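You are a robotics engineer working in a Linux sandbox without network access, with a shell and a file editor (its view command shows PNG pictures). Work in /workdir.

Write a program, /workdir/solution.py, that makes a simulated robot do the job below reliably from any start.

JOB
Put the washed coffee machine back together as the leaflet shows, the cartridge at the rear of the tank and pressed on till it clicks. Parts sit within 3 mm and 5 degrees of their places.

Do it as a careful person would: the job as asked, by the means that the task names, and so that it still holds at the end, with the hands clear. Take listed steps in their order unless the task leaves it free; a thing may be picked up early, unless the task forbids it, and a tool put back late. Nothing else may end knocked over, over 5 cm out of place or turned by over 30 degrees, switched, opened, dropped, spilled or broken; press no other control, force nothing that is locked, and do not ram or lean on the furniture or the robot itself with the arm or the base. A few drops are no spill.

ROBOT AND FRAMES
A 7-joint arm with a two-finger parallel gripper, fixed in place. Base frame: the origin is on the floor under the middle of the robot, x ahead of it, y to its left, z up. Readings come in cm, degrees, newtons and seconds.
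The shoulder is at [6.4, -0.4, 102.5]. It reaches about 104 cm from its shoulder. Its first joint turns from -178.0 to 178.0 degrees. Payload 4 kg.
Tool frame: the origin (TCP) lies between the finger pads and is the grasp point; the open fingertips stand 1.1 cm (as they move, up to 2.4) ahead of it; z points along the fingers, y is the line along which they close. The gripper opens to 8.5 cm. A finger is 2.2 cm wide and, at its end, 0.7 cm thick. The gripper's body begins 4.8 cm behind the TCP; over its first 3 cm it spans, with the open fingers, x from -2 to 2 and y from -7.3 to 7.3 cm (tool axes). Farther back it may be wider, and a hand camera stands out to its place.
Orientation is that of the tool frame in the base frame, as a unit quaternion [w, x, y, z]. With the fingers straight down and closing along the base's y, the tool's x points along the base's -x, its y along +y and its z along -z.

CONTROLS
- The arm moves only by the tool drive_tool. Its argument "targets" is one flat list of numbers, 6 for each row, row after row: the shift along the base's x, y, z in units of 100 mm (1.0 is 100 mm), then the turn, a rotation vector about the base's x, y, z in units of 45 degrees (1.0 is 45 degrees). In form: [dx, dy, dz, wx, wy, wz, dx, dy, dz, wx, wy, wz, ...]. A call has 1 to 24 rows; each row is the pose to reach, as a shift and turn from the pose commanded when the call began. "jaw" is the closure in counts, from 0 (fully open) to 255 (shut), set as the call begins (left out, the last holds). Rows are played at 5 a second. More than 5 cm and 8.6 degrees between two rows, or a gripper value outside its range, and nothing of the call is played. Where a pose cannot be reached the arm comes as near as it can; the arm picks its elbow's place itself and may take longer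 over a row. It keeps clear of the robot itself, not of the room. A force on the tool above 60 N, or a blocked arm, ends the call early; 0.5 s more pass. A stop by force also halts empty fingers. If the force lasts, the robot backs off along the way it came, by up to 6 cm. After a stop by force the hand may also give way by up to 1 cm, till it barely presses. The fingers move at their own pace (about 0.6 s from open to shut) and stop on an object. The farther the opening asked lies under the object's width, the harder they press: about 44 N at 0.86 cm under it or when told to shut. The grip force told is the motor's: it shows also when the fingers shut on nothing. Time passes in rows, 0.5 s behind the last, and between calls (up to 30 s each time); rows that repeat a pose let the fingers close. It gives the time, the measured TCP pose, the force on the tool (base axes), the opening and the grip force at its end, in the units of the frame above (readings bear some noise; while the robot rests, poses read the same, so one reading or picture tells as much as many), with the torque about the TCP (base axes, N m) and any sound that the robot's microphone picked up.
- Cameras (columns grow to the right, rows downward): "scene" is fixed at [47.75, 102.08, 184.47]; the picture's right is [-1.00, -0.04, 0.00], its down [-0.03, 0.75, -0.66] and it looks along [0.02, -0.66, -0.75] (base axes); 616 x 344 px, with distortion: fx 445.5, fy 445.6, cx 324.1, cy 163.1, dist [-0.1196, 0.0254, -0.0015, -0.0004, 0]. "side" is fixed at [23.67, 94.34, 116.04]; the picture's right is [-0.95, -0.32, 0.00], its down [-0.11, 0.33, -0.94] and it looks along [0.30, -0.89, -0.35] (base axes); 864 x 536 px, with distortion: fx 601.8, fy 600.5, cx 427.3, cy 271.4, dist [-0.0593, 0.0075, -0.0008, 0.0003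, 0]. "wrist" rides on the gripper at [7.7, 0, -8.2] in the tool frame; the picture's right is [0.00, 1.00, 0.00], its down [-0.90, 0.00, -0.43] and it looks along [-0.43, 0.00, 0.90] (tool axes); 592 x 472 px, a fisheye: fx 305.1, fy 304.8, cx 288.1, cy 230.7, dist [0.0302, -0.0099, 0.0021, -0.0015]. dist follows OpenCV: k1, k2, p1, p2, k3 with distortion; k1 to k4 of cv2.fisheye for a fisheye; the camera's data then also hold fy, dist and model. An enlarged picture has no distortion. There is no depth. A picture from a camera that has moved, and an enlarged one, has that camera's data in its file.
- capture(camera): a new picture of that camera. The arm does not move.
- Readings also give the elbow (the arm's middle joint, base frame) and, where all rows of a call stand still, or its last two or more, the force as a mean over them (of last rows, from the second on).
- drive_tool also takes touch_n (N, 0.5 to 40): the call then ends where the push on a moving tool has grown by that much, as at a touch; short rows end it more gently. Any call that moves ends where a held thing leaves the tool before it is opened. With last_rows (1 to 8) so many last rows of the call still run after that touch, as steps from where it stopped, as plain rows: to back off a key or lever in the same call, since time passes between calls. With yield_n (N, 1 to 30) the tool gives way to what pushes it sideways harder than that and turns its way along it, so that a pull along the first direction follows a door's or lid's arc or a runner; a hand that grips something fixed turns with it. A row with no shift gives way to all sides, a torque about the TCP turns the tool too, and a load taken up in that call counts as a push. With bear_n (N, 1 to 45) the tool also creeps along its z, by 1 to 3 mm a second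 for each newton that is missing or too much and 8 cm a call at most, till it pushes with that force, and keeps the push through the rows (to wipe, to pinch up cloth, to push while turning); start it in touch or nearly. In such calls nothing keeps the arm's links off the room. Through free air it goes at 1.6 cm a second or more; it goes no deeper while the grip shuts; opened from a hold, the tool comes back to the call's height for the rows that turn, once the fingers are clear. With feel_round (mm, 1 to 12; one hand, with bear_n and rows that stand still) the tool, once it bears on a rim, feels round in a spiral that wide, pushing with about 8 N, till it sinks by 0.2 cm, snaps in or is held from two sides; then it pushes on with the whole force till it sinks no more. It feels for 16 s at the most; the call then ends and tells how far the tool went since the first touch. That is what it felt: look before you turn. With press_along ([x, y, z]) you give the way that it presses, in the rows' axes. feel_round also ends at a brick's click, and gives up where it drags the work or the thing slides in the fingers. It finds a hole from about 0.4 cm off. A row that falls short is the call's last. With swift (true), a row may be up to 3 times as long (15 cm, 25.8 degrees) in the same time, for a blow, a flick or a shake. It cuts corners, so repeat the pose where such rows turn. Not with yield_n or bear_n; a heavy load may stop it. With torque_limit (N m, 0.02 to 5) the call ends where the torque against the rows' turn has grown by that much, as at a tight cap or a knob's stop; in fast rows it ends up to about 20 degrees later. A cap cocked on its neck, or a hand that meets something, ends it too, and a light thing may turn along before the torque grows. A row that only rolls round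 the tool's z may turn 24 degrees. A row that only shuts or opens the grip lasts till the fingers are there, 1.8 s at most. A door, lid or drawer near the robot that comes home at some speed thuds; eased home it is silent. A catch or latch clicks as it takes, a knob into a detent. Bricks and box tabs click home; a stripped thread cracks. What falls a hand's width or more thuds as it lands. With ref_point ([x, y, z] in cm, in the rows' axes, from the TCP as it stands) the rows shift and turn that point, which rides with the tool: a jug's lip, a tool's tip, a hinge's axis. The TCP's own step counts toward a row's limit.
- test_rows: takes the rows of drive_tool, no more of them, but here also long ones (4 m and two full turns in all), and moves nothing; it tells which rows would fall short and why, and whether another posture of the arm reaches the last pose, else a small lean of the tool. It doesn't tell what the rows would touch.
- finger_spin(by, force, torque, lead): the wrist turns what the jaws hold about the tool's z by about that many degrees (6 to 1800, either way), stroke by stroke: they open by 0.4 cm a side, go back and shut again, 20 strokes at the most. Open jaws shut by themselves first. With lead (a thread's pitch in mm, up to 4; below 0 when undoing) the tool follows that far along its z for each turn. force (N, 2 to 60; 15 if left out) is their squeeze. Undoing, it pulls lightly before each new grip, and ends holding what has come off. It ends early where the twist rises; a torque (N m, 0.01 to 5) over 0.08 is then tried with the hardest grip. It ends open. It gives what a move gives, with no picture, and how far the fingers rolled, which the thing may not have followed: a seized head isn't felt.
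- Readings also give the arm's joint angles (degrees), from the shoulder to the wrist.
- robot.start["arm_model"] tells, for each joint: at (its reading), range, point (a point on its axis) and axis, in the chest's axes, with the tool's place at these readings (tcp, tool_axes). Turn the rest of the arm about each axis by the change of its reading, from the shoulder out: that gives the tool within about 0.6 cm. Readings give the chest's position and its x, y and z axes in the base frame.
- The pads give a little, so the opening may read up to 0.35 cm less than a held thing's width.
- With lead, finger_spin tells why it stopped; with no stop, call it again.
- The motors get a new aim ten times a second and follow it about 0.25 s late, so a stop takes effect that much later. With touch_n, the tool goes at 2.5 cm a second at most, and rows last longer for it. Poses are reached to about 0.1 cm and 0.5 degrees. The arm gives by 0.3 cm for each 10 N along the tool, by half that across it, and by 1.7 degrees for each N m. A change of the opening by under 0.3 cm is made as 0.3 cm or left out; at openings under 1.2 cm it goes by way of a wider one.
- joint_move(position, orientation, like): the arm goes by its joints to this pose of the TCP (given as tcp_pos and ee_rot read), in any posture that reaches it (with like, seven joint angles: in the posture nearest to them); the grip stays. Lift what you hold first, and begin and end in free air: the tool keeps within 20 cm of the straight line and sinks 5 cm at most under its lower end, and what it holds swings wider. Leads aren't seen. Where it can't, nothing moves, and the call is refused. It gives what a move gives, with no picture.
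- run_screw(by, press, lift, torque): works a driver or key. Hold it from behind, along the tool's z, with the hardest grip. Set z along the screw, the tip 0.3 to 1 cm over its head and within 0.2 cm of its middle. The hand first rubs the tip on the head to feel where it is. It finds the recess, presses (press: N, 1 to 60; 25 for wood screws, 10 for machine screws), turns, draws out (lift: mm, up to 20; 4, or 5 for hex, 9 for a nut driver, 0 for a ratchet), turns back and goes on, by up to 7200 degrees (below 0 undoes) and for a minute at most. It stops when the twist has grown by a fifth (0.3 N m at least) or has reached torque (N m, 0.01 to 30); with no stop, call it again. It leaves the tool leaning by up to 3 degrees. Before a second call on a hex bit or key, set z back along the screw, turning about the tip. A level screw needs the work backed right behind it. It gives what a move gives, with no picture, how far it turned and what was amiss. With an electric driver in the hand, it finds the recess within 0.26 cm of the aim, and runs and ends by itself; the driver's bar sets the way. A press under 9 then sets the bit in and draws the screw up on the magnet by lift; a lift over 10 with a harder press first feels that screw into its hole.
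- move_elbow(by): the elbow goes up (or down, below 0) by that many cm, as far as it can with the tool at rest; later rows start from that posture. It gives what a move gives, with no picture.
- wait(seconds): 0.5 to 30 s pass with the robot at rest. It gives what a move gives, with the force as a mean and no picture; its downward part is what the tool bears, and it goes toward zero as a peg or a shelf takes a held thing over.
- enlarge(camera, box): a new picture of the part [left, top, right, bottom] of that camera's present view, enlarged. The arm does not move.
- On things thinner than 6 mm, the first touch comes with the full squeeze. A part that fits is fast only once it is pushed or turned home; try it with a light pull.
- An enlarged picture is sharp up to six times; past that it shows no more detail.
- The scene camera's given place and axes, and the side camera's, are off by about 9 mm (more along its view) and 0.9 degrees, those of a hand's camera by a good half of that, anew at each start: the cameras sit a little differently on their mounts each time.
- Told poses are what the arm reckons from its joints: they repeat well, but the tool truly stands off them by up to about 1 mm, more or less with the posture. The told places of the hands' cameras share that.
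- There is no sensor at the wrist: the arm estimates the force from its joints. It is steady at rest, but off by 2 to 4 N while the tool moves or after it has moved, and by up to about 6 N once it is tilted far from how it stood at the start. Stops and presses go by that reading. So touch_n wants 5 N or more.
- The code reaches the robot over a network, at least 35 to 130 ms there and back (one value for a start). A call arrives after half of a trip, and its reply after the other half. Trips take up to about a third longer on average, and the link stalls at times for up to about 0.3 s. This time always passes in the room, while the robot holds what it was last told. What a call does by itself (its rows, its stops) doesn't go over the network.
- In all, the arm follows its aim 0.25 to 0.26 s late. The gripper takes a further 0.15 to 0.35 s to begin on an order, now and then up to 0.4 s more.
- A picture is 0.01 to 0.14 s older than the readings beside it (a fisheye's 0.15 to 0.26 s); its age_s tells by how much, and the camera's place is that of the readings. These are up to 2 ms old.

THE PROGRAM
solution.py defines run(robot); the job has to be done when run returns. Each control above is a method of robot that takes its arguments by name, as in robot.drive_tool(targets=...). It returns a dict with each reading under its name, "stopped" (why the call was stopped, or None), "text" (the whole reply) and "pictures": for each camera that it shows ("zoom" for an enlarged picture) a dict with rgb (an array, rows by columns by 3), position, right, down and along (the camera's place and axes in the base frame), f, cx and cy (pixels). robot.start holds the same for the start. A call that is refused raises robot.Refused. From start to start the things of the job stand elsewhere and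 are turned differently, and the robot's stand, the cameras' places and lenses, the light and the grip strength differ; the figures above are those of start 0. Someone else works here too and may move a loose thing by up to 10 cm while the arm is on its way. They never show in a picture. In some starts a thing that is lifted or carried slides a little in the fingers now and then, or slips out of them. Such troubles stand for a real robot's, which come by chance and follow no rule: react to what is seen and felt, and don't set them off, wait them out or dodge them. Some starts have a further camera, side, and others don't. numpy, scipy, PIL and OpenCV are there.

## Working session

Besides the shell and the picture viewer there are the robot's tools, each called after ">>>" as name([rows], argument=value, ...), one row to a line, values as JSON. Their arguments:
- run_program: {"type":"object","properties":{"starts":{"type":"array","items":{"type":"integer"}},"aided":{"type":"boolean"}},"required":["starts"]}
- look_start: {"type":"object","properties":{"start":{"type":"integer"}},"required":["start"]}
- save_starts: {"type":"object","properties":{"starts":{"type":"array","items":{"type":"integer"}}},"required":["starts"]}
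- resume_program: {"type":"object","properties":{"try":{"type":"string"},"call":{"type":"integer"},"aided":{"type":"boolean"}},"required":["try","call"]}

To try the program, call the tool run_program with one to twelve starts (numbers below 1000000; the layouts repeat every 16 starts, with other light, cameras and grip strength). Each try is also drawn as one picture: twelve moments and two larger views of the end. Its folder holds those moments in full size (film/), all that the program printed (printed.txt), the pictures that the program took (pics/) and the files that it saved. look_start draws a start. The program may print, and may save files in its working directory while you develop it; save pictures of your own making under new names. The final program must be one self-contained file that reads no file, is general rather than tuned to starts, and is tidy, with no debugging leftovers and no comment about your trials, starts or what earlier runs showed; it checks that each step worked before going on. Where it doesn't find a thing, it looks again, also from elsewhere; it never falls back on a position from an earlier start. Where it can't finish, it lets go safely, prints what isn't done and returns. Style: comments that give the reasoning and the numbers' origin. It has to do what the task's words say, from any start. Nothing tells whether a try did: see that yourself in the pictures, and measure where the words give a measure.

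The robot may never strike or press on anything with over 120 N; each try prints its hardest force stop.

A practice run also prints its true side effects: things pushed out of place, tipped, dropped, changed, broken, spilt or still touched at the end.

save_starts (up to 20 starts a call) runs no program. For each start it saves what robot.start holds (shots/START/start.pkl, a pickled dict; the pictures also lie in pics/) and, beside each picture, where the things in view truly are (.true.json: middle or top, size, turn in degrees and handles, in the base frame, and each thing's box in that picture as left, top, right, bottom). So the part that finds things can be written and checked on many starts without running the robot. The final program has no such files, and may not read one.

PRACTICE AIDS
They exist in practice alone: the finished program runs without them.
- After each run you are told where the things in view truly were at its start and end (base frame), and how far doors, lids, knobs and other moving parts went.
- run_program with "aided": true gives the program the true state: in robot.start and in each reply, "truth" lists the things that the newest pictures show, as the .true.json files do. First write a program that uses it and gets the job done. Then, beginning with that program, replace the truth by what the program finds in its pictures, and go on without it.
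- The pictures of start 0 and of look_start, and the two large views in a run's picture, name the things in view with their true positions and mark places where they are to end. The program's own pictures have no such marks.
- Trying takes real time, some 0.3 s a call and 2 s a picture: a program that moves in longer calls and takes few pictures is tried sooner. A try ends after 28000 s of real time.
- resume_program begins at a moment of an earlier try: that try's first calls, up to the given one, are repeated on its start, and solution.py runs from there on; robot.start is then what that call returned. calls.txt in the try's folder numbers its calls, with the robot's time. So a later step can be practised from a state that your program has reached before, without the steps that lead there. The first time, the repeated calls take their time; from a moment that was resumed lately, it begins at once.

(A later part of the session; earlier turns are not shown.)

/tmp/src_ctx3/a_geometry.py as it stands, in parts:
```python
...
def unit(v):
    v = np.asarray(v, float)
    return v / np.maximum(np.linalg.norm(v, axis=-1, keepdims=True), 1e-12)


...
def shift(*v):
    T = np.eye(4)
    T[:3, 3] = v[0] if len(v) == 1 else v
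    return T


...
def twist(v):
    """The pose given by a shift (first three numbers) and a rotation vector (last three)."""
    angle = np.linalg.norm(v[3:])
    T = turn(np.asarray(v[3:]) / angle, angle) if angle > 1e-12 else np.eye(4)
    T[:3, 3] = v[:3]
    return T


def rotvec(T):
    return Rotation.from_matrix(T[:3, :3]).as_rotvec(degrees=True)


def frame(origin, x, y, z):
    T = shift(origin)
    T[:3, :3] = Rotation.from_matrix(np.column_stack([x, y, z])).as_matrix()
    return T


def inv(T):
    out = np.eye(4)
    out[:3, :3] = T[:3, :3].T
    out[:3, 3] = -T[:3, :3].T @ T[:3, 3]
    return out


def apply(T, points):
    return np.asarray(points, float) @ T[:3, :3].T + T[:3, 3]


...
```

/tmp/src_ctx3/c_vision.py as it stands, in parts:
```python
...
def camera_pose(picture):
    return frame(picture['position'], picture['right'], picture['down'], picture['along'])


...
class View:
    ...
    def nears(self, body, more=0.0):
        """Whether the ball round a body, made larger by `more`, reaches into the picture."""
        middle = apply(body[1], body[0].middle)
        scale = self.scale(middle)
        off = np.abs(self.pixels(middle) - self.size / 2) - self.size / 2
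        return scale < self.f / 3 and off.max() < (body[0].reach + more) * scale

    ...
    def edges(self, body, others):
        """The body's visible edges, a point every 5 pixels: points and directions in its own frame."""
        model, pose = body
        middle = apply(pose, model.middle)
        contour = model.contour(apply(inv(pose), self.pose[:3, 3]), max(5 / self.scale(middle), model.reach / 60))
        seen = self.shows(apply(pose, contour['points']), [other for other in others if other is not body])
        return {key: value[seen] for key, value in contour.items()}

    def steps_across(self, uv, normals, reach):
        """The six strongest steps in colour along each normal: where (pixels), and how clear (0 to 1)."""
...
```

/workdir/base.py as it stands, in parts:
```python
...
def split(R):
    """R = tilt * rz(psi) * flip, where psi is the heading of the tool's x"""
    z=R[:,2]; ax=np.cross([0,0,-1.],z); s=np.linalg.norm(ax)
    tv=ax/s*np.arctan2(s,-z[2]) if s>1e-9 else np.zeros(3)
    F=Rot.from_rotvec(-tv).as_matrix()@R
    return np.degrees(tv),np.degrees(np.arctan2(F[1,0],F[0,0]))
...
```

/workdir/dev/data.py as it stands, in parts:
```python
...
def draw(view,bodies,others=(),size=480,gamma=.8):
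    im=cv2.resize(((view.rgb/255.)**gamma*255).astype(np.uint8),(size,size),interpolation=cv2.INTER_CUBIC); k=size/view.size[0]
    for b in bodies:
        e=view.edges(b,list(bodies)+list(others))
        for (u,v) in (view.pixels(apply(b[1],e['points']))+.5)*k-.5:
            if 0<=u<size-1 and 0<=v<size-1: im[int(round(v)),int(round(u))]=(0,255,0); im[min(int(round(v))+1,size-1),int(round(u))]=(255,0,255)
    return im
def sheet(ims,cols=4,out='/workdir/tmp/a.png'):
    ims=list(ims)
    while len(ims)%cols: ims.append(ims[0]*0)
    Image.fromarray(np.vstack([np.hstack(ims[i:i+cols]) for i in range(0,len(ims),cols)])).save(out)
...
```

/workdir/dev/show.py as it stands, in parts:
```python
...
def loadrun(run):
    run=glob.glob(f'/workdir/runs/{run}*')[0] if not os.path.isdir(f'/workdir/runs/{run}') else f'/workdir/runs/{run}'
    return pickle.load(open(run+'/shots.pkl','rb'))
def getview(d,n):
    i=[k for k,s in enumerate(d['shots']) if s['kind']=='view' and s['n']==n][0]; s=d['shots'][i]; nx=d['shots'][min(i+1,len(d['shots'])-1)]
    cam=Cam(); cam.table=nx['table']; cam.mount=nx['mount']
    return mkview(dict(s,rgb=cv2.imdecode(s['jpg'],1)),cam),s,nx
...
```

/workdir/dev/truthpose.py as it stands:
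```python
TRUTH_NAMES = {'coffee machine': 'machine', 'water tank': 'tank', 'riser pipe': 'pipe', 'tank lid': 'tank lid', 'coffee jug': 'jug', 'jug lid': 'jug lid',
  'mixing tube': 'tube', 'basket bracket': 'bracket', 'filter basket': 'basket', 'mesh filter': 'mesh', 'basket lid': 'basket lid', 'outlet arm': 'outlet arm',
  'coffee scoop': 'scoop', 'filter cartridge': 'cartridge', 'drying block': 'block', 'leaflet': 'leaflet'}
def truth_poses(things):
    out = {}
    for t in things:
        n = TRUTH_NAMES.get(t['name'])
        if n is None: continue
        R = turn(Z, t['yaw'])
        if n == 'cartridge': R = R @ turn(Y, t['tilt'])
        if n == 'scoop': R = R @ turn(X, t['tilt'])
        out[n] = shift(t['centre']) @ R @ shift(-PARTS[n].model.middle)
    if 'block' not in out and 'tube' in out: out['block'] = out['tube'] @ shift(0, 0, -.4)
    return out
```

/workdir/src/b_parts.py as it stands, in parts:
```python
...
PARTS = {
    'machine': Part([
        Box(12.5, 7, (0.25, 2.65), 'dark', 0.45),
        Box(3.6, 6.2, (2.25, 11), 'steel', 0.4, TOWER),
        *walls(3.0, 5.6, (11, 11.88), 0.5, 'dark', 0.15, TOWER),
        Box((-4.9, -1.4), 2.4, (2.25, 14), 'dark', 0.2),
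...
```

```bash
cd /workdir/dev && cat data.py && cat > t_true.py <<'E'
"""t_true.py RUN n.. : views with the true poses overlaid"""
from show import *
d=loadrun(sys.argv[1]); ims=[]
for n in map(int,sys.argv[2:]):
    v,s,nx=getview(d,n); tp=truth_poses([t for k,t in s['things'].items()])
    b=[(PARTS[k].model,p) for k,p in tp.items() if k not in('leaflet','block')]
    b=[x for x in b if v.nears(x)]
    im=draw(v,b,size=700); cv2.putText(im,str(n),(5,20),0,.6,(255,255,0),2); ims.append(im)
    print(n,{k:(t['centre'],t['yaw'],t.get('tilt')) for k,t in s['things'].items() if k in s['fresh']})
sheet(ims,2)
E
python3 t_true.py 012_start5 200 202
```

```text
import sys,pickle,time,glob,os; sys.path.insert(0,'/workdir/src')
from c_vision import *
from PIL import Image
np.set_printoptions(suppress=True,precision=2,linewidth=200)
class Cam: 
    def __init__(s): s.mount=np.eye(4)
def mkview(v,cam):
    t=v['told']; w=View(dict(rgb=v['rgb'],position=t[:3,3],right=t[:3,0],down=t[:3,1],along=t[:3,2],f=v['f'],cx=v['centre'][0],cy=v['centre'][1]),cam,v['tool'],v['opening']); w.kind=v.get('kind'); return w
exec(open('/workdir/dev/truthpose.py').read())
import json
def start_truth(s):
    th={}
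    for f in glob.glob(f'/workdir/shots/{s%16}/pics/*.true.json'):
        for t in json.load(open(f))['things']: th[t['name']]=t
    return truth_poses(th.values())
def load(run):
    d=pickle.load(open(f'/workdir/runs/{run}/survey.pkl','rb')); cam=Cam()
    cam.table=d['table']; d['cam']=cam; d['start']=start_truth(int(run.split('start')[1])); d['views']=[mkview(v,cam) for v in d['views']]; return d
def draw(view,bodies,others=(),size=480,gamma=.8):
    im=cv2.resize(((view.rgb/255.)**gamma*255).astype(np.uint8),(size,size),interpolation=cv2.INTER_CUBIC); k=size/view.size[0]
    for b in bodies:
        e=view.edges(b,list(bodies)+list(others))
        for (u,v) in (view.pixels(apply(b[1],e['points']))+.5)*k-.5:
            if 0<=u<size-1 and 0<=v<size-1: im[int(round(v)),int(round(u))]=(0,255,0); im[min(int(round(v))+1,size-1),int(round(u))]=(255,0,255)
    return im
def sheet(ims,cols=4,out='/workdir/tmp/a.png'):
    ims=list(ims)
    while len(ims)%cols: ims.append(ims[0]*0)
    Image.fromarray(np.vstack([np.hstack(ims[i:i+cols]) for i in range(0,len(ims),cols)])).save(out)
RUNS=sorted(r.split('/')[-2] for r in glob.glob('/workdir/runs/*/survey.pkl') if '009_' not in r)
def level(model,pose): return shift(*apply(pose,model.middle)[:2],pose[2,3])
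200 {'coffee machine': ([54.5, 1.5, 82.5], -90.0, 0), 'water tank': ([54.5, 10.0, 90.0], -89.0, 0), 'riser pipe': ([54.5, 10.0, 91.2], -89.0, 0), 'tank lid': ([54.4, 9.9, 95.6], -89.0, 0), 'coffee jug': ([54.5, -5.5, 80.6], -90.0, 0), 'jug lid': ([54.6, -3.2, 98.7], 109.0, 0), 'mixing tube': ([36.0, 27.7, 78.6], -93.0, 0), 'basket bracket': ([41.3, -12.5, 75.4], -87.0, 0), 'filter basket': ([37.2, -38.5, 77.0], 11.0, 0), 'mesh filter': ([67.1, -47.3, 76.3], -128.0, 0), 'basket lid': ([49.9, -28.6, 75.8], -77.0, 0), 'outlet arm': ([37.9, 6.5, 75.2], -15.0, 0), 'coffee scoop': ([66.6, 3.0, 74.9], 23.0, 90), 'filter cartridge': ([57.7, 10.0, 89.8], -171.0, 1), 'drying block': ([36.0, 27.7, 75.6], -93.0, 0), 'leaflet': ([84.6, -7.2, 87.3], -90.0, 0)}
202 {'coffee machine': ([54.5, 1.5, 82.5], -90.0, 0), 'water tank': ([54.5, 10.0, 90.0], -89.0, 0), 'riser pipe': ([54.5, 10.0, 91.2], -89.0, 0), 'tank lid': ([54.4, 9.9, 95.6], -89.0, 0), 'coffee jug': ([54.5, -5.5, 80.6], -90.0, 0), 'jug lid': ([54.6, -3.2, 87.0], 109.0, 0), 'mixing tube': ([36.0, 27.7, 78.6], -93.0, 0), 'basket bracket': ([41.3, -12.5, 75.4], -87.0, 0), 'filter basket': ([37.2, -38.5, 77.0], 11.0, 0), 'mesh filter': ([67.1, -47.3, 76.3], -128.0, 0), 'basket lid': ([49.9, -28.6, 75.8], -77.0, 0), 'outlet arm': ([37.9, 6.5, 75.2], -15.0, 0), 'coffee scoop': ([66.6, 3.0, 74.9], 23.0, 90), 'filter cartridge': ([57.7, 10.0, 89.8], -171.0, 1), 'drying block': ([36.0, 27.7, 75.6], -93.0, 0), 'leaflet': ([84.6, -7.2, 87.3], -90.0, 0)}
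```

View /workdir/tmp/a.png

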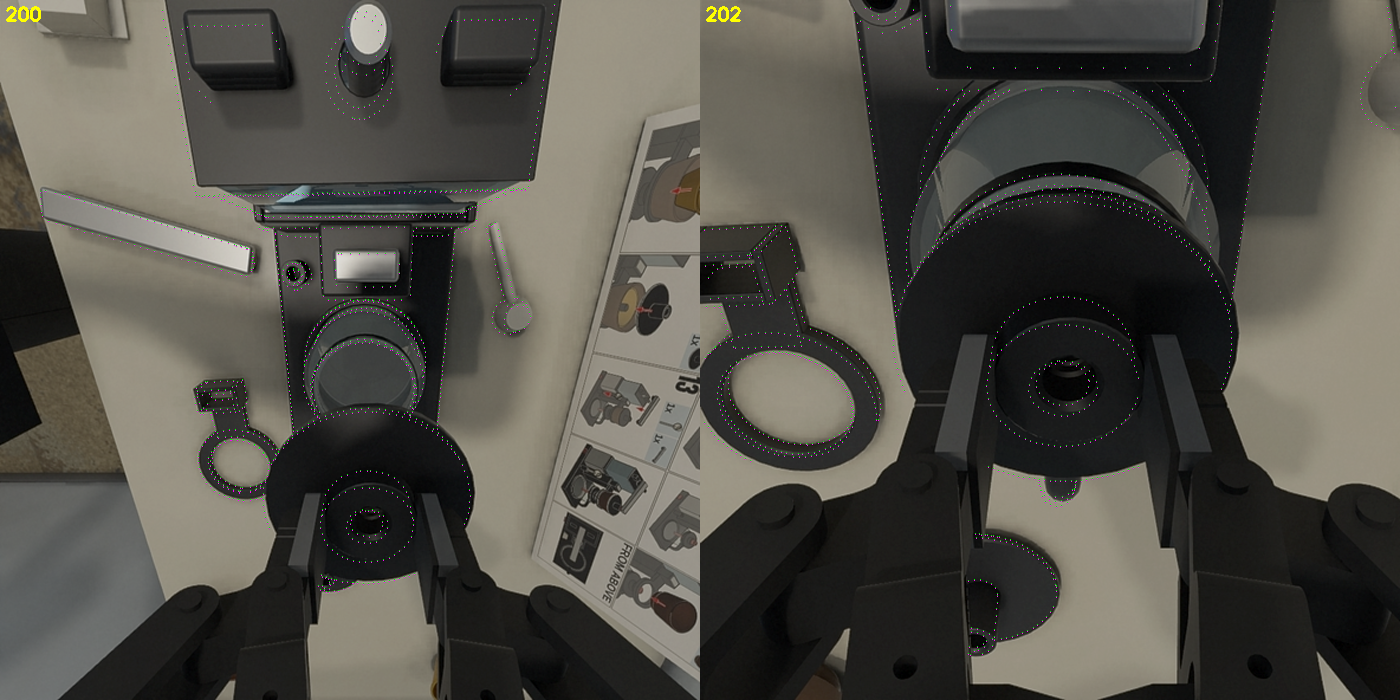

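```bash
cd /workdir/dev && cat > t_mount.py <<'E'
from show import *
d=loadrun(sys.argv[1]); st=d['start']
w,x,y,z=st['ee_rot']; tool=frame(st['tcp_pos'],*Rotation.from_quat([x,y,z,w]).as_matrix().T)
on=inv(tool)@camera_pose(st['pictures']['wrist'])
for s in d['shots']:
    if s['kind']=='view' and (s['n']<40 or 188<s['n']<204):
        rel=inv(s['tool']@on)@s['told']; print(s['n'],rel[:3,3],rotvec(rel),round(s['f']),s['centre'],s['mount'][:3,3],rotvec(s['mount']))
E
python3 t_mount.py 012_start5
```

```text
3 [-0.22 -0.21 -0.06] [ 0.06 -0.01 -0.  ] 468 [298.5 460.9] [0. 0. 0.] [0. 0. 0.]
6 [-0.26 -0.18 -0.07] [ 0.15 -0.02 -0.03] 468 [296.  461.7] [0. 0. 0.] [0. 0. 0.]
9 [-0.24 -0.2  -0.07] [ 0.11 -0.08 -0.08] 466 [294.8 460.3] [0. 0. 0.] [0. 0. 0.]
12 [-0.25 -0.16 -0.05] [ 0.1  -0.04  0.06] 470 [297.3 460.4] [0. 0. 0.] [0. 0. 0.]
15 [-0.27 -0.2  -0.08] [ 0.07 -0.03 -0.11] 468 [296.  462.6] [0. 0. 0.] [0. 0. 0.]
18 [-0.28 -0.19 -0.05] [0.1  0.   0.06] 322 [294.9 373.1] [0. 0. 0.] [0. 0. 0.]
21 [-0.22 -0.22 -0.08] [ 0.05 -0.02 -0.05] 525 [298.6 472.3] [0. 0. 0.] [0. 0. 0.]
24 [-0.24 -0.12  0.07] [-0.    0.01 -0.07] 525 [298.6 472.3] [0. 0. 0.] [0. 0. 0.]
28 [-0.07 -0.24 -0.11] [ 0.02 -0.08 -0.  ] 528 [297.4 471.6] [0. 0. 0.] [0. 0. 0.]
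31 [-0.19  0.03  0.04] [ 0.    0.06 -0.02] 529 [297.4 469.5] [0. 0. 0.] [0. 0. 0.]
34 [-0.27 -0.06 -0.07] [ 0.1  -0.04  0.03] 530 [296.1 472.1] [0. 0. 0.] [0. 0. 0.]
37 [-0.28 -0.11  0.02] [ 0.08 -0.13  0.03] 746 [297.7 515.6] [-0.23 -0.16 -1.1 ] [-0.77  0.2  -0.04]
189 [-0.15  0.03  0.04] [ 0.04 -0.01  0.  ] 1028 [302.  449.2] [-0.23 -0.16 -1.1 ] [-0.77  0.2  -0.04]
191 [-0.14  0.04  0.05] [ 0.   -0.12 -0.05] 996 [308.7 320. ] [-0.23 -0.16 -1.1 ] [-0.77  0.2  -0.04]
193 [-0.13  0.04  0.02] [ 0.01 -0.15 -0.01] 810 [305.6 230.1] [-0.23 -0.16 -1.1 ] [-0.77  0.2  -0.04]
197 [-0.13  0.05  0.03] [ 0.01 -0.07  0.02] 746 [306.8 151. ] [-0.23 -0.16 -1.1 ] [-0.77  0.2  -0.04]
200 [-0.01 -0.21 -0.07] [ 0.06 -0.09 -0.04] 326 [308.1 378.1] [-0.23 -0.16 -1.1 ] [-0.77  0.2  -0.04]
202 [ 0.02 -0.24 -0.1 ] [-0.02 -0.08  0.02] 532 [303.4 219.4] [-0.23 -0.16 -1.1 ] [-0.77  0.2  -0.04]
```

```bash
cd /workdir/dev && cat > t_mount2.py <<'E'
from show import *
for run in sys.argv[1:]:
    d=loadrun(run); A=[];b=[];V=[s for s in d['shots'] if s['kind']=='view']
    for s in V:
        A.append(np.hstack([s['tool'][:3,:3],np.eye(3)])); b.append(s['told'][:3,3]-s['tool'][:3,3])
    A=np.vstack(A);b=np.concatenate(b); x=np.linalg.lstsq(A,b,rcond=None)[0]; r=(b-A@x).reshape(-1,3)
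    print(run,x,'res',r.std(0),np.abs(r).max(0))
    for s,rr in list(zip(V,r))[::6]: print('  ',s['n'],s['tool'][:3,3],rr,s['angles'].round())
    print({k:v for k,v in d['start']['pictures']['wrist'].items() if k!='rgb'}, d['start']['tcp_pos'])
E
python3 t_mount2.py 012_start5 012_start2
```

```text
012_start5 [ 7.69  0.   -8.14  0.11  0.13 -0.03] res [0.02 0.02 0.02] [0.04 0.04 0.05]
   3 [ 40.61  43.11 116.89] [-0.01 -0.01  0.01] [ 60.  24.  -1.  57.  18.  87. -50.]
   21 [ 49.19   0.65 108.24] [ 0. -0.  0.] [-2.  8. -1. 92. -2. 69. 11.]
   40 [59.52 20.72 89.98] [-0.   -0.    0.04] [ 28.  33.   1.  93.  17.  38. 134.]
   55 [55.14 10.01 97.5 ] [ 0.    0.01 -0.02] [  9.  46.   0.  54.  -4. 101. -10.]
   74 [47.68 27.66 78.53] [ 0.02  0.   -0.02] [47. 65. -2. 59. 24. 89. 21.]
   100 [ 57.76  10.1  106.15] [ 0.   -0.03  0.  ] [ 11.  31.  -0.  62.   0.  88. -11.]
   122 [36.48 34.9  88.45] [-0.   -0.01 -0.  ] [47. 31. -2. 97.  1. 52. 37.]
   143 [69.17 27.82 94.08] [0.   0.03 0.01] [19. 58. -2. 32. -7. 87. 71.]
   162 [ 50.27   9.93 101.08] [ 0.04 -0.01 -0.01] [ 15.  15.   1.  96.   3.  60. -14.]
   178 [ 54.52  -3.24 109.14] [ 0.01 -0.03 -0.02] [ -3.  24.   1.  67.   0.  88. -86.]
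   197 [ 62.63 -33.63  78.97] [-0.01  0.01 -0.  ] [-32.  62.  -1.  52.   1.  66. -90.]
   214 [ 48.69   1.26 118.92] [ 0.02 -0.01  0.  ] [ 3.  8.  4. 73. -2. 88. 10.]
   230 [ 48.7    1.26 118.91] [-0.02  0.03  0.  ] [ 1.  8.  0. 73. -2. 88. 10.]
{'position': array([ 35.03,  17.43, 120.68]), 'right': array([0., 1., 0.]), 'down': array([ 0.9 , -0.  ,  0.43]), 'along': array([ 0.43,  0.  , -0.9 ]), 'f': 305.1, 'cx': 288.1, 'cy': 230.7, 'fy': 304.8, 'dist': array([ 0.03, -0.01,  0.  , -0.  ]), 'model': 'fisheye', 'age_s': 0.238} [42.61, 17.31, 112.56]
012_start2 [ 7.69  0.   -8.15  0.08 -0.09 -0.02] res [0.02 0.02 0.02] [0.08 0.06 0.05]
   3 [ 42.64 -37.29 116.91] [ 0.03 -0.03 -0.04] [-50.  15.   3.  70. -12.  78.  44.]
   21 [ 49.83  -0.11 108.32] [-0.01  0.03 -0.02] [ 0.  9.  2. 90. -3. 69. 13.]
   40 [73.93 15.17 90.41] [ 0.01 -0.01 -0.02] [ 20.  52.  -0.  54.  19.  65. -65.]
   58 [52.31  8.99 96.69] [-0.01  0.01 -0.02] [  8.  14.  -1. 110.  -3.  36.   7.]
   79 [61.62 50.96 91.23] [0.   0.02 0.02] [41. 54. -0. 49. -4. 56. 29.]
   103 [ 39.95 -37.41  80.76] [0.02 0.03 0.03] [-30.  70.   1.  52.  29.  99.  27.]
   127 [39.78 47.44 85.04] [-0.03  0.02 -0.01] [53. 47. -2. 72.  2. 61. 22.]
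   153 [46.93 35.6  99.86] [-0.01  0.01  0.03] [40. 34. -1. 68.  1. 78. 37.]
   167 [ 53.01   9.51 107.66] [-0.02 -0.01  0.01] [11. 23. -0. 71. -0. 85. 95.]
   187 [66.69 25.6  78.79] [ 0.04 -0.    0.  ] [ 23.  62.   1.  52.  -2.  66. -26.]
   204 [ 61.65 -24.35  88.31] [0.01 0.01 0.  ] [-23.  48.   2.  63.  -2.  69. -80.]
   224 [ 63.57 -39.11  90.85] [-0.   -0.04 -0.01] [-31.  55.   1.  44.   6.  74. -44.]
   242 [55.9  -3.79 90.32] [-0.02 -0.    0.02] [-6. 28. -1. 99. -1. 44.  5.]
   258 [ 56.92  -3.4  110.58] [ 0.02  0.03 -0.01] [-2. 28.  2. 59.  1. 93. 34.]
   275 [38.14 -7.91 83.41] [-0.01  0.   -0.01] [-23.  26.  -0. 122. -15.  37. -55.]
   296 [ 31.51 -29.35  91.05] [ 0.01 -0.03  0.  ] [-56.  20.   2. 111. -14.  50.   4.]
   315 [57.67 -8.88 95.75] [0.   0.02 0.  ] [-19.  38.  -2.  71. -12.  79.  35.]
   331 [ 56.6   -4.15 102.3 ] [ 0. -0. -0.] [-6. 29. -2. 73.  1. 79. 63.]
   349 [ 45.84 -44.15  80.01] [0.03 0.   0.02] [-48.  52.   0.  71.  -0.  56. -86.]
   369 [36.6  36.89 81.99] [-0.   -0.04  0.01] [ 31.  47.  -4.  89. -28.  61. 133.]
   394 [ 40.46  25.78 112.59] [-0.02 -0.01  0.  ] [39.  8.  1. 85.  1. 76. -8.]
   410 [46.99 28.23 87.38] [0.   0.   0.01] [30. 38. -2. 86. -4. 61. 17.]
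   431 [34.52 -5.95 90.96] [-0.01 -0.01  0.03] [-50.  22.  -1. 126. -40.  60. -68.]
   448 [ 54.95   3.03 101.95] [ 0.01 -0.   -0.  ] [ 9. 25. -1. 80. 11. 75. 91.]
{'position': array([ 42.94,  -9.83, 115.68]), 'right': array([-0.,  1., -0.]), 'down': array([0.9 , 0.  , 0.43]), 'along': array([ 0.43, -0.  , -0.9 ]), 'f': 305.1, 'cx': 288.1, 'cy': 230.7, 'fy': 304.8, 'dist': array([ 0.03, -0.01,  0.  , -0.  ]), 'model': 'fisheye', 'age_s': 0.193} [50.54, -9.71, 107.57]
```

```bash
cd /workdir/dev && cat > t_lens.py <<'E'
from show import *
def solve(views, truths, free):
    # params: mount(6), eps, k1, aspect, pp(2), world shift(3)
    p=np.zeros(14); prior=np.array([1,1,2,2,2,2,.05,.05,.02,.02,.02,.3,.3,.3])*np.array(free)+1e-7
    def pix(v,pts,p):
        l=apply(inv(v.told@twist(p[:6])),pts+p[11:]); xy=l[:,:2]/l[:,2:]; r=np.linalg.norm(xy,axis=1,keepdims=True); th=np.arctan(r)
        xy=xy*(1+p[6]+p[7]*th**2)*[1,1+p[8]]+p[9:11]
        return xy*v.f+v.centre, l[:,2]
    for it,width in enumerate([.5,.4,.3,.2,.15,.1,.07,.05,.04,.04]):
        H=np.diag(1/prior**2); g=-p/prior**2; sup=[]
        rows=[]
        for v,bodies in zip(views,truths):
            v.camera.mount=twist(p[:6])
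            if it%3==0: v.cache=[(b,v.edges(b,bodies)) for b in bodies if v.nears(b) and b[0] in use]
            for b,e in v.cache:
                if len(e['points'])<5: continue
                pts=apply(b[1],e['points']); uv,z=pix(v,pts,p); t=unit(pix(v,pts+.01*e['tangent']@b[1][:3,:3].T,p)[0]-uv); n=t[:,::-1]*[-1,1]
                sc=v.f/z; off,st=v.steps_across(uv,n,min(int(3*width*sc.mean())+4,100))
                J=np.stack([np.sum((pix(v,pts,p+1e-4*np.eye(14)[k])[0]-uv)*n,1)/1e-4/sc for k in range(14)],1)
                rows.append((J,off/sc[:,None],st,np.maximum(width,1/sc)))
        J,off,st,w=(np.concatenate(c) for c in zip(*rows)); clear=st**2/(st**2+.03**2); ch=np.zeros(14)
        for _ in range(5):
            near=np.exp(-.5*((off-(J@ch)[:,None])/w[:,None])**2); bl=clear*(1+np.minimum(st/.1,2))*near; bl/=bl.sum(1,keepdims=True)+.15
            W=J.T/w**2/10; ch=np.linalg.solve(W*bl.sum(1)@J+H,W@np.sum(bl*off,1)+g)
        p+=ch
    return p,np.max(clear*near**.5,1).mean(),len(J)
use=[PARTS[k].model for k in ('machine','tank lid','jug','jug lid','bracket','basket','basket lid','outlet arm','mesh')]
for run in sys.argv[1:]:
    d=loadrun(run); V=[s for s in d['shots'] if s['kind']=='view']; V=V[:11]+V[11::3]
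    views=[];truths=[]
    for s in V:
        v,s,nx=getview(d,s['n']); v.told=v.told.copy(); v.told[:3,3]=apply(s['tool'],(7.69,0,-8.15)); views.append(v)
        tp=truth_poses([t for k,t in s['things'].items() if k in s['fresh']]); truths.append([(PARTS[k].model,p) for k,p in tp.items() if k not in('leaflet','block')])
    for free in ([1]*6+[0]*5+[1]*3,[1]*7+[0]*4+[1]*3,[1]*8+[0]*3+[1]*3,[1]*14):
        p,s,n=solve(views,truths,free); print(run,p[:6],'eps,k,asp,pp %',100*p[6:11],'world',p[11:],round(s,3),n,flush=True)
E
timeout 550 python3 t_lens.py 012_start5 > /tmp/l5 & timeout 550 python3 t_lens.py 012_start2 > /tmp/l2; wait; cat /tmp/l5 /tmp/l2
```

```text
012_start5 [-0.24 -0.14 -1.14 -0.71  0.17  0.03] eps,k,asp,pp % [ 0.  0.  0.  0. -0.] world [-0.04  0.04  0.09] 0.677 27188
012_start5 [-0.25 -0.15 -1.2  -0.72  0.19  0.04] eps,k,asp,pp % [ 0.17  0.    0.    0.   -0.  ] world [-0.05  0.04  0.09] 0.675 27221
012_start5 [-0.24 -0.14 -1.18 -0.71  0.18  0.04] eps,k,asp,pp % [-0.01  0.58  0.    0.   -0.  ] world [-0.04  0.04  0.1 ] 0.677 27223
012_start5 [-0.24 -0.16 -1.16 -0.5   0.2   0.04] eps,k,asp,pp % [-0.19  1.01  0.21  0.06 -0.43] world [-0.05  0.04  0.08] 0.679 27255
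012_start2 [ 0.31  0.29  0.35  0.42 -0.06  0.34] eps,k,asp,pp % [-0.  0. -0.  0.  0.] world [ 0.03 -0.01 -0.05] 0.709 33450
012_start2 [ 0.31  0.29  0.36  0.42 -0.06  0.34] eps,k,asp,pp % [-0.02  0.   -0.    0.    0.  ] world [ 0.03 -0.01 -0.05] 0.71 33457
012_start2 [ 0.31  0.29  0.35  0.42 -0.06  0.34] eps,k,asp,pp % [-0.08  0.21 -0.    0.    0.  ] world [ 0.03 -0.01 -0.05] 0.709 33458
012_start2 [ 0.31  0.29  0.35  0.41 -0.01  0.34] eps,k,asp,pp % [-0.02  0.3  -0.11  0.09  0.03] world [ 0.03 -0.01 -0.05] 0.709 33460
```

```bash
cd /workdir/dev && sed -e '/^for run in sys.argv/,$d' t_lens.py > t_lens2.py && cat >> t_lens2.py <<'E'
d=loadrun(sys.argv[1]); log=open(glob.glob(f'/workdir/runs/{sys.argv[1]}*/log.txt')[0]).read().split('\n')
use+= [PARTS['tank'].model, PARTS['pipe'].model]
for n in map(int,sys.argv[2:]):
    v,s,nx=getview(d,n); m=v.camera.mount.copy(); v.told=v.told.copy(); v.told[:3,3]=apply(s['tool'],(7.69,0,-8.15)); v.told=v.told@m
    tp=truth_poses([t for k,t in s['things'].items() if k in s['fresh']])
    p,su,c=solve([v],[[(PARTS[k].model,p) for k,p in tp.items() if k not in('leaflet','block')]],[1]*6+[0]*8)
    print(n,v.told[:3,:3]@p[:3],v.told[:3,:3]@p[3:6],round(su,2),c,[l[14:60] for l in log if l.startswith(f'[{n-1:4d}') and ' . ' in l])
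E
python3 t_lens2.py 012_start5 21 24 28 31 34 133 162 178 189 200 202 205 214
```

```text
21 [0.52 0.41 0.9 ] [-0.5   0.7  -0.12] 0.77 1363 ["   . drive 1 {'touch_n': 12.0} [ 49.19   0.65 "]
24 [ 0.29 -0.81  0.86] [0.29 0.69 0.38] 0.79 1077 ["   . drive 1 {'touch_n': 12.0} [ 42.55  -8.93 "]
28 [0.02 0.98 0.39] [-0.88  0.46 -0.29] 0.77 1423 ["   . drive 1 {'touch_n': 12.0} [ 43.78  11.7  "]
31 [ 0.37 -0.87  0.7 ] [ 0.79  0.2  -0.17] 0.76 1345 ["   . drive 1 {'touch_n': 12.0} [ 57.01  -2.32 "]
34 [ 0.35 -0.07 -0.09] [ 0.03 -0.18 -0.02] 0.73 1642 ["   . drive 1 {'touch_n': 12.0} [ 55.69  13.97 "]
133 [-0.03 -0.06  0.02] [0.15 0.07 0.21] 0.73 1222 [' . drive 3  [ 54.46  10.22 107.79] F [-2.4 -1.']
162 [-0.14 -0.02 -0.06] [ 0.09 -0.51  0.29] 0.76 1004 ['  . drive 6  [ 50.27   9.93 101.08] F [-1.7 -1']
178 [-0.03 -0.13 -0.07] [ 0.03 -0.15 -0.23] 0.83 1191 ['  . joint 0  [ 54.52  -3.24 109.14] F [-0.2 -1']
189 [ 0.09  0.13 -0.02] [-0.34  0.19 -0.01] 0.89 441 ["  . drive 5 {'jaw': 129} [ 62.56 -33.61  90.76"]
200 [-0.1  -0.1  -0.16] [-0.01 -0.33  0.02] 0.76 1400 ['  . joint 0  [ 54.6   -3.32 101.48] F [-0.7 -2']
202 [ 0.03 -0.01 -0.  ] [ 0.11 -0.06 -0.13] 0.69 1230 ["  . drive 5 {'touch_n': 12.0} [54.58 -3.36 89."]Traceback (most recent call last):
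  File "/workdir/dev/t_lens2.py", line 31, in <module>
    v,s,nx=getview(d,n); m=v.camera.mount.copy(); v.told=v.told.copy(); v.told[:3,3]=apply(s['tool'],(7.69,0,-8.15)); v.told=v.told@m
           ~~~~~~~^^^^^
  File "/workdir/dev/show.py", line 9, in getview
    i=[k for k,s in enumerate(d['shots']) if s['kind']=='view' and s['n']==n][0]; s=d['shots'][i]; nx=d['shots'][min(i+1,len(d['shots'])-1)]
      ~~~~~~~~~~~~~~~~~~~~~~~~~~~~~~~~~~~~~~~~~~~~~~~~~~~~~~~~~~~~~~~~~~~~~~~^^^
IndexError: list index out of range
```

```bash
cd /workdir && for r in 012_start2 012_start5; do n=$(grep -n "> press" runs/$r/log.txt | head -1 | sed 's/.*\[ *\([0-9]*\) .*/\1/'); W=330 ./lg $r $((n-6)) $((n+10)) 'fit |\] +> |view'; echo; done | sed "s/\['time_s.*//"
```

```text
[ 135 327.1] . drive 3 {'touch_n': 12.0} [ 56.91 10.28 105.04] F [ 0.6 -0.7 -0.4] w 1.27 q [12 31 1 63 -1 88 4] 
[ 136 327.1] < refit_held 0.691908220176246 cartridge: d[-0.22 -0.15 -0.5 ] yaw 0.0 tilt 1.2/2 (0.2s)
[ 136 327.1] < settle None tank: d[ 0.07 -0.16 -0.04] yaw -0.1 tilt 0.0/0 (0.0s)
[ 136 327.1] < line_up None cartridge: d[-0.22 -0.15 -0.5 ] yaw 0.0 tilt 1.2/2; tank: d[ 0.07 -0.16 -0.04] yaw -0.1 tilt 0.0/0 (0.4s)
[ 137 328.7] . drive 3 [ 56.9 10.23 105.49] F [ 0.8 -0.9 -2.3] w 1.27 q [12 32 2 61 -1 91 4] 
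[ 138 328.7] < refit_held 0.6859016979201803 cartridge: d[-0.21 -0.12 -0.44] yaw 0.0 tilt 0.2/3 (0.1s)
[ 138 328.7] < settle None tank: d[ 0.07 -0.14 -0.04] yaw -0.2 tilt 0.0/0 (0.0s)
[ 138 328.7] < line_up None cartridge: d[-0.21 -0.12 -0.44] yaw 0.0 tilt 0.2/3; tank: d[ 0.07 -0.14 -0.04] yaw -0.2 tilt 0.0/0 (0.2s)
[ 139 330.2] . drive 3 [ 56.91 10.25 105.48] F [ 0.8 -0.7 -2.2] w 1.27 q [12 33 2 60 0 91 4] 
[ 140 335.6] . drive 24 {'touch_n': 7.0} [56.91 10.18 99.73] F [-1. -0.4 0.3] w 1.27 q [12 34 1 69 -1 81 4] 
[ 141 340.8] . drive 23 {'touch_n': 7.0} [56.9 10.28 94.87] F [-1.9 -0.3 6.1] w 1.27 q [12 36 1 74 0 74 4] 
[ 141 340.8] < lower 0.2820705691438974 (0.0s)
[ 142 343.0] . drive 8 {'bear_n': 15, 'press_along': [0, 0, -1]} [57.01 10.23 94.6 ] F [-2.02 -0.13 12.64] w 1.27 q [12 36 1 75 -1 73 4] 
[ 142 343.0] TEXT "time_s: 343.0\ntcp_pos: [57.01, 10.23, 94.6]\nee_rot: [0.003, 0.991, 0.129, -0.034]\ncontact_force: [-1.5, -0.3, 13.9]\nmean force: [-2.02, -0.13, 12.64]\nwrist_torque: [0.07, 0.19, -0.04]\ngripper_width: 1.27\ngrip_force: 39.0\njoint angles: [11.8, 36.0, 1.0, 74.6, -0.6, 73.4, 4.0]\nelbow: [30.31, 4.51, 136.5
[ 143 345.2] . drive 8 {'bear_n': 25, 'press_along': [0, 0, -1]} [56.96 10.25 94.24] F [-3.55 -1.47 22.21] w 1.27 q [12 36 1 75 0 72 4] [('heard', 'snap')]
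[ 143 345.2] TEXT "time_s: 345.2\ntcp_pos: [56.96, 10.25, 94.24]\nee_rot: [0.003, 0.991, 0.129, -0.032]\ncontact_force: [-4.0, -1.7, 24.6]\nmean force: [-3.55, -1.47, 22.21]\nwrist_torque: [0.06, 0.38, -0.05]\ngripper_width: 1.27\ngrip_force: 38.8\njoint angles: [11.9, 36.0, 1.0, 75.3, -0.5, 72.5, 3.9]\nelbow: [30.28, 4.59, 136.
[ 144 347.4] . drive 8 {'bear_n': 35, 'press_along': [0, 0, -1]} [57.07 10.25 94.23] F [-6.2 -1.64 33.18] w 1.27 q [12 36 1 76 -1 72 4] 
[ 144 347.4] TEXT "time_s: 347.4\ntcp_pos: [57.07, 10.25, 94.23]\nee_rot: [0.002, 0.991, 0.128, -0.029]\ncontact_force: [-6.7, -1.6, 33.9]\nmean force: [-6.2, -1.64, 33.18]\nwrist_torque: [0.08, 0.38, -0.06]\ngripper_width: 1.27\ngrip_force: 39.3\njoint angles: [11.8, 35.9, 1.0, 75.5, -0.6, 72.0, 4.0]\nelbow: [30.3, 4.51, 136.59
[ 145 349.6] . drive 8 {'bear_n': 45, 'press_along': [0, 0, -1]} [57.22 10.26 93.66] F [-5.58 -2.68 41. ] w 1.27 q [12 36 1 76 -1 70 4] 
[ 145 349.6] TEXT "time_s: 349.6\ntcp_pos: [57.22, 10.26, 93.66]\nee_rot: [0.0, 0.992, 0.127, -0.025]\ncontact_force: [-6.0, -3.1, 44.6]\nmean force: [-5.58, -2.68, 41.0]\nwrist_torque: [0.15, 0.32, -0.15]\ngripper_width: 1.27\ngrip_force: 38.3\njoint angles: [11.6, 36.1, 0.9, 76.3, -0.7, 70.4, 4.1]\nelbow: [30.38, 4.5, 136.5]\n
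[ 146 350.8] . drive 3 [57.21 10.26 93.66] F [-1.6 -1.4 31.5] w 1.27 q [12 36 1 76 -1 70 4] 
[ 146 350.8] < press None (0.0s)
[ 147 353.2] . drive 5 {'jaw': 195} [57.22 10.34 93.66] F [-0.75 0.08 2.1 ] w 1.95 q [12 36 1 77 -1 70 4] 
[ 148 355.0] . drive 6 [57.04 10.31 94.64] F [ 1.1 0. -1.1] w 1.95 q [12 36 1 74 0 73 4] 
[ 149 355.0] < settle None cartridge: d[-0.23 -0.02 -0.24] yaw 0.0 tilt 0.0/5 (0.0s)
[ 149 355.0] < inspect 0.7189057215373806 cartridge: d[-0.23 -0.02 -0.24] yaw 0.0 tilt 0.0/5 (0.1s)
[ 149 355.0] < put cartridge: d[-0.23 -0.02 -0.24] yaw 0.0 tilt 0.0/5; machine: d[-0.03 -0.14 0.09] yaw -0.3 tilt 0.0/0 (1.1s)
[ 149 355.0] < next_step block[0 c0.0] machine[0 c0.1] grips [0. 0. 9.]a90w1.2/c0.0 (0.4s)
[ 150 357.1] . drive 3 [ 57.03 10.24 100.11] F [-0.1 0.2 -2.8] w 1.95 q [12 34 1 68 0 82 4] 
[ 151 359.6] . joint 0 [46.9 35.62 99.87] F [ 0. -0.6 -0.4] w 1.95 q [40 34 -1 68 1 78 37] 

[ 99 220.6] . joint 0 [ 57.76 10.1 106.15] F [-0.3 -1.8 0.4] w 1.28 q [ 11 31 0 62 0 88 -11] 
[ 101 222.1] . drive 3 {'touch_n': 12.0} [ 57.83 10.05 104.73] F [-0.7 -0.9 1.6] w 1.28 q [ 11 31 0 64 0 85 -11] 
[ 102 222.1] < refit_held 0.6860231401614533 cartridge: d[0.19 0.13 0.01] yaw 0.0 tilt 0.5/1 (0.1s)
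[ 102 222.1] < settle None tank: d[0.03 0.14 0.04] yaw -0.0 tilt 0.0/0 (0.0s)
[ 102 222.1] < line_up None cartridge: d[0.19 0.13 0.01] yaw 0.0 tilt 0.5/1; tank: d[0.03 0.14 0.04] yaw -0.0 tilt 0.0/0 (0.2s)
[ 103 223.5] . drive 3 [ 57.87 10. 104.73] F [-0.9 -0.6 1.5] w 1.28 q [ 10 32 0 63 0 86 -11] 
[ 104 228.9] . drive 24 {'touch_n': 7.0} [57.77 10.05 98.98] F [-1.8 0.9 1.5] w 1.28 q [ 10 33 0 72 0 76 -11] 
[ 105 233.7] . drive 23 {'touch_n': 7.0} [57.77 9.99 94.62] F [-1.4 -0.7 3.6] w 1.28 q [ 10 35 0 77 0 69 -11] TOUCH@21
[ 105 233.7] < lower 0.7551206698374529 (0.0s)
[ 106 235.8] . drive 8 {'bear_n': 15, 'press_along': [0, 0, -1]} [57.81 9.98 94.5 ] F [-3.17 -1. 12.68] w 1.28 q [ 10 35 0 77 0 69 -11] 
[ 106 235.8] TEXT "time_s: 235.8\ntcp_pos: [57.81, 9.98, 94.5]\nee_rot: [0.0, 1.0, -0.002, -0.007]\ncontact_force: [-3.4, -0.9, 13.8]\nmean force: [-3.17, -1.0, 12.68]\nwrist_torque: [-0.05, 0.1, 0.22]\ngripper_width: 1.28\ngrip_force: 41.7\njoint angles: [10.4, 34.8, -0.5, 76.9, 0.1, 69.1, -10.9]\nelbow: [29.69, 3.82, 136.99]\n
[ 107 238.0] . drive 8 {'bear_n': 25, 'press_along': [0, 0, -1]} [57.93 9.99 93.87] F [-4.22 -1.65 20.91] w 1.28 q [ 10 35 0 78 0 67 -11] [('heard', 'snap')]
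[ 107 238.0] TEXT "time_s: 238.0\ntcp_pos: [57.93, 9.99, 93.87]\nee_rot: [0.0, 1.0, -0.002, -0.002]\ncontact_force: [-4.1, -2.2, 19.0]\nmean force: [-4.22, -1.65, 20.91]\nwrist_torque: [0.16, -0.35, 0.18]\ngripper_width: 1.28\ngrip_force: 41.5\njoint angles: [10.5, 34.9, -0.4, 78.0, 0.2, 67.3, -11.1]\nelbow: [29.7, 3.89, 137.0]\
[ 108 240.2] . drive 8 {'bear_n': 35, 'press_along': [0, 0, -1]} [57.94 9.99 93.86] F [-7.74 -2.66 32.59] w 1.28 q [ 10 35 0 78 0 67 -11] 
[ 108 240.2] TEXT "time_s: 240.2\ntcp_pos: [57.94, 9.99, 93.86]\nee_rot: [-0.001, 1.0, -0.001, 0.001]\ncontact_force: [-8.9, -2.3, 33.7]\nmean force: [-7.74, -2.66, 32.59]\nwrist_torque: [0.12, -0.2, 0.19]\ngripper_width: 1.28\ngrip_force: 42.0\njoint angles: [10.5, 34.8, -0.4, 78.2, 0.2, 67.0, -11.0]\nelbow: [29.7, 3.79, 136.99
[ 109 242.3] . drive 8 {'bear_n': 45, 'press_along': [0, 0, -1]} [58.05 10.01 93.32] F [-10.01 -3.89 40.87] w 1.28 q [ 10 35 0 79 0 66 -11] 
[ 109 242.3] TEXT "time_s: 242.3\ntcp_pos: [58.05, 10.01, 93.32]\nee_rot: [-0.001, 1.0, -0.001, 0.003]\ncontact_force: [-10.7, -3.4, 43.7]\nmean force: [-10.01, -3.89, 40.87]\nwrist_torque: [0.25, -0.2, 0.1]\ngripper_width: 1.28\ngrip_force: 42.3\njoint angles: [10.5, 35.0, -0.4, 78.9, 0.2, 65.7, -11.0]\nelbow: [29.81, 3.91, 136
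[ 110 243.5] . drive 3 [58.05 10.01 93.32] F [-7.4 -2.7 31. ] w 1.28 q [ 10 35 0 79 0 66 -11] 
[ 110 243.5] < press None (0.0s)
[ 111 246.0] . drive 5 {'jaw': 195} [58.22 10.03 93.56] F [-3.28 -1.36 4.55] w 2.03 q [ 10 35 0 79 0 66 -11] 
[ 112 247.8] . drive 6 [57.77 10.01 94.44] F [-2. -0.2 -0.9] w 2.03 q [ 10 35 0 77 0 69 -11] 
[ 113 247.8] < settle None cartridge: d[ 0.13 0.13 -0.06] yaw 0.0 tilt 0.0/1 (0.0s)
[ 113 247.8] < inspect 0.800170170565474 cartridge: d[ 0.13 0.13 -0.06] yaw 0.0 tilt 0.0/1 (0.1s)
[ 113 247.8] < put cartridge: d[ 0.13 0.13 -0.06] yaw 0.0 tilt 0.0/1; machine: d[-0.08 0.14 0.17] yaw -0.0 tilt 0.0/0 (0.7s)
[ 113 247.8] < next_step block[0 c0.0] machine[0 c0.1] grips [0. 0. 9.]a90w1.2/c0.0 (0.3s)
[ 114 249.8] . drive 3 [ 57.8 9.99 100.04] F [-2. -1.9 0.1] w 2.03 q [ 11 32 0 71 0 78 -11] 
[ 115 253.1] . joint 0 [ 36.44 34.93 100.03] F [-0.7 -0.9 1.1] w 2.03 q [48 23 -1 86 1 71 38] 
```

```bash
cd /workdir/dev && cat > t_hist.py <<'E'
"""t_hist.py RUN part : truth of a part over the views"""
from show import *
d=loadrun(sys.argv[1]); last=None
k=[a for a,b in TRUTH_NAMES.items() if b==sys.argv[2]][0]
for s in d['shots']:
    if k in s['fresh'] and s['kind']=='view':
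        t=s['things'][k]; cur=(t['centre'],t['yaw'],t.get('tilt'))
        if cur!=last: print(s['n'],cur,s['held'],s['tool'][:3,3])
        last=cur
print({a:b for a,b in s['things'][k].items()})
E
python3 t_hist.py 012_start2 cartridge | tail -14;  python3 t_hist.py 012_start2 tank | tail -4; python3 t_hist.py 012_start5 cartridge | tail -8; ls ../runs/012_start2; grep -i -n cartridge ../runs/012_start2/*.txt | grep -v log.txt | head
```

```text
76 ([63.7, 54.4, 75.3], -23.0, 90) None [ 55.81  34.92 106.93]
87 ([63.9, 54.3, 76.5], -23.0, 90) cartridge [63.01 52.73 78.51]
92 ([35.9, -38.2, 76.4], 102.0, 91) cartridge [ 34.1  -38.73  78.41]
101 ([35.8, -38.3, 75.3], 96.0, 90) None [ 39.87 -37.46  91.05]
109 ([35.8, -38.3, 76.5], 97.0, 90) cartridge [ 35.32 -38.18  78.13]
114 ([39.6, 47.3, 79.4], 92.0, 1) cartridge [39.24 45.74 78.96]
123 ([39.6, 47.4, 78.3], 92.0, 0) None [39.68 47.43 90.87]
131 ([39.8, 47.4, 79.6], 92.0, 0) cartridge [39.87 47.56 83.75]
134 ([56.7, 10.0, 101.9], 27.0, 2) cartridge [ 57.03  10.12 106.45]
136 ([56.7, 10.2, 100.6], 26.0, 2) cartridge [ 56.91  10.28 105.04]
138 ([56.6, 10.1, 101.0], 26.0, 3) cartridge [ 56.9   10.23 105.49]
149 ([56.6, 10.0, 89.9], 26.0, 5) None [57.04 10.31 94.64]
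197 ([56.6, 10.1, 89.9], 26.0, 5) None [ 49.98   8.45 100.8 ]
{'name': 'filter cartridge', 'centre': [56.6, 10.1, 89.9], 'size': [2.6, 2.6, 8.7], 'yaw': 26.0, 'tilt': 5, 'foot_top_z': [85.4, 94.3]}
53 ([53.1, 9.1, 92.1], -76.0, 0) tank [53.26  9.14 96.15]
58 ([53.2, 9.3, 90.0], -75.0, 0) None [52.31  8.99 96.69]
149 ([53.1, 9.2, 90.0], -75.0, 0) None [57.04 10.31 94.64]
{'name': 'water tank', 'centre': [53.1, 9.2, 90.0], 'size': [5.8, 11.0, 10.0], 'yaw': -75.0, 'tilt': 0, 'foot_top_z': [85.0, 95.0]}
89 ([51.5, -44.4, 78.3], 156.0, 0) None [ 51.62 -44.35  90.96]
97 ([51.6, -44.3, 79.6], 156.0, 1) cartridge [ 51.7  -44.38  83.86]
100 ([57.7, 10.1, 102.0], -173.0, 1) cartridge [ 57.76  10.1  106.15]
102 ([57.7, 10.0, 100.6], -173.0, 1) cartridge [ 57.83  10.05 104.73]
113 ([57.7, 10.0, 89.8], -172.0, 1) None [57.77 10.01 94.44]
139 ([57.8, 10.0, 89.8], -172.0, 1) None [54.48 10.17 99.69]
162 ([57.7, 10.0, 89.8], -171.0, 1) None [ 50.27   9.93 101.08]
{'name': 'filter cartridge', 'centre': [57.7, 10.0, 89.8], 'size': [2.6, 2.6, 8.7], 'yaw': -171.0, 'tilt': 1, 'foot_top_z': [85.4, 94.1]}
calls.txt
film
film.png
log.txt
pics
printed.txt
shots.pkl
solution.py
../runs/012_start2/printed.txt:1:cartridge: the cartridge has slipped out of the fingers
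```

```bash
cd /workdir/dev && python3 show.py 012_start2 136 149 -c 2 -s 700
```

```text
(no output)
```

View /workdir/tmp/a.png

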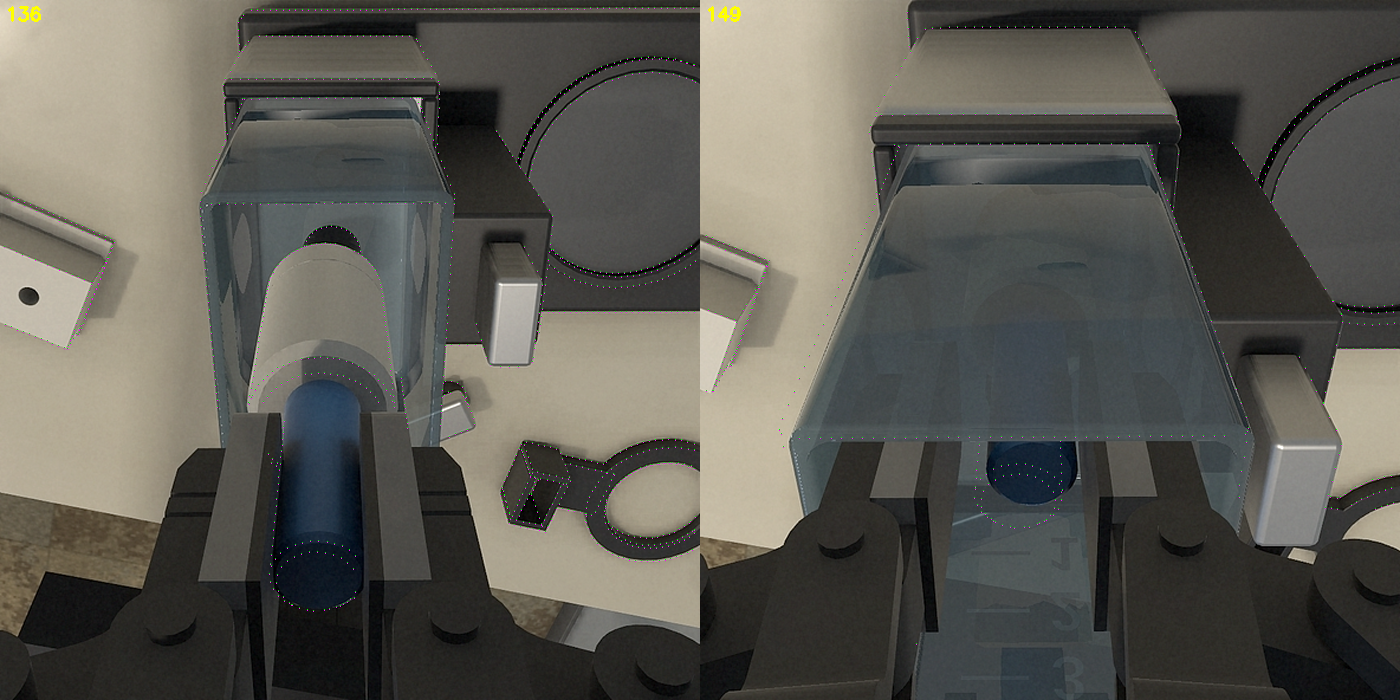

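```bash
cd /workdir && cp solution.py /tmp/sol_dev.py && cat > solution.py <<'E'
import numpy as np
def run(robot):
    def show(tag, r):
        p = robot.enlarge(camera='scene', box=[200, 60, 420, 280])
        q = robot.capture(camera='wrist')
        t = [t for t in q['truth'] + p['truth'] if 'cartridge' in t['name']]
        print(tag, r['tcp_pos'], r['ee_rot'], r.get('mean force'), r['wrist_torque'], r.get('heard'), [(x['centre'], x['yaw'], x.get('tilt'), x['foot_top_z']) for x in t[:1]], 'tcp' , p.get('tcp_pos'))
    r = robot.drive_tool(targets=[0.0] * 12); show('start', r)
    for f in (12, 17, 22, 27, 32):
        r = robot.drive_tool(targets=[0.0] * 48, bear_n=f, press_along=[0, 0, -1]); show(f, r)
        if r.get('heard'): break
    r = robot.drive_tool(targets=[0.0] * 48, bear_n=8, press_along=[0, 0, -1]); show('relax', r)
    for k in range(3):
        r = robot.drive_tool(targets=[-0.025, -0.01, 0, 0, 0, 0] * 4); show('shift', r)
    r = robot.drive_tool(targets=[0.0] * 30, jaw=190); show('open', r)
    r = robot.drive_tool(targets=[0, 0, 0.1, 0, 0, 0, 0, 0, 0.2, 0, 0, 0]); show('up', r)
    r = robot.wait(seconds=5); show('wait', r)
E
```

```text
(no output)
```

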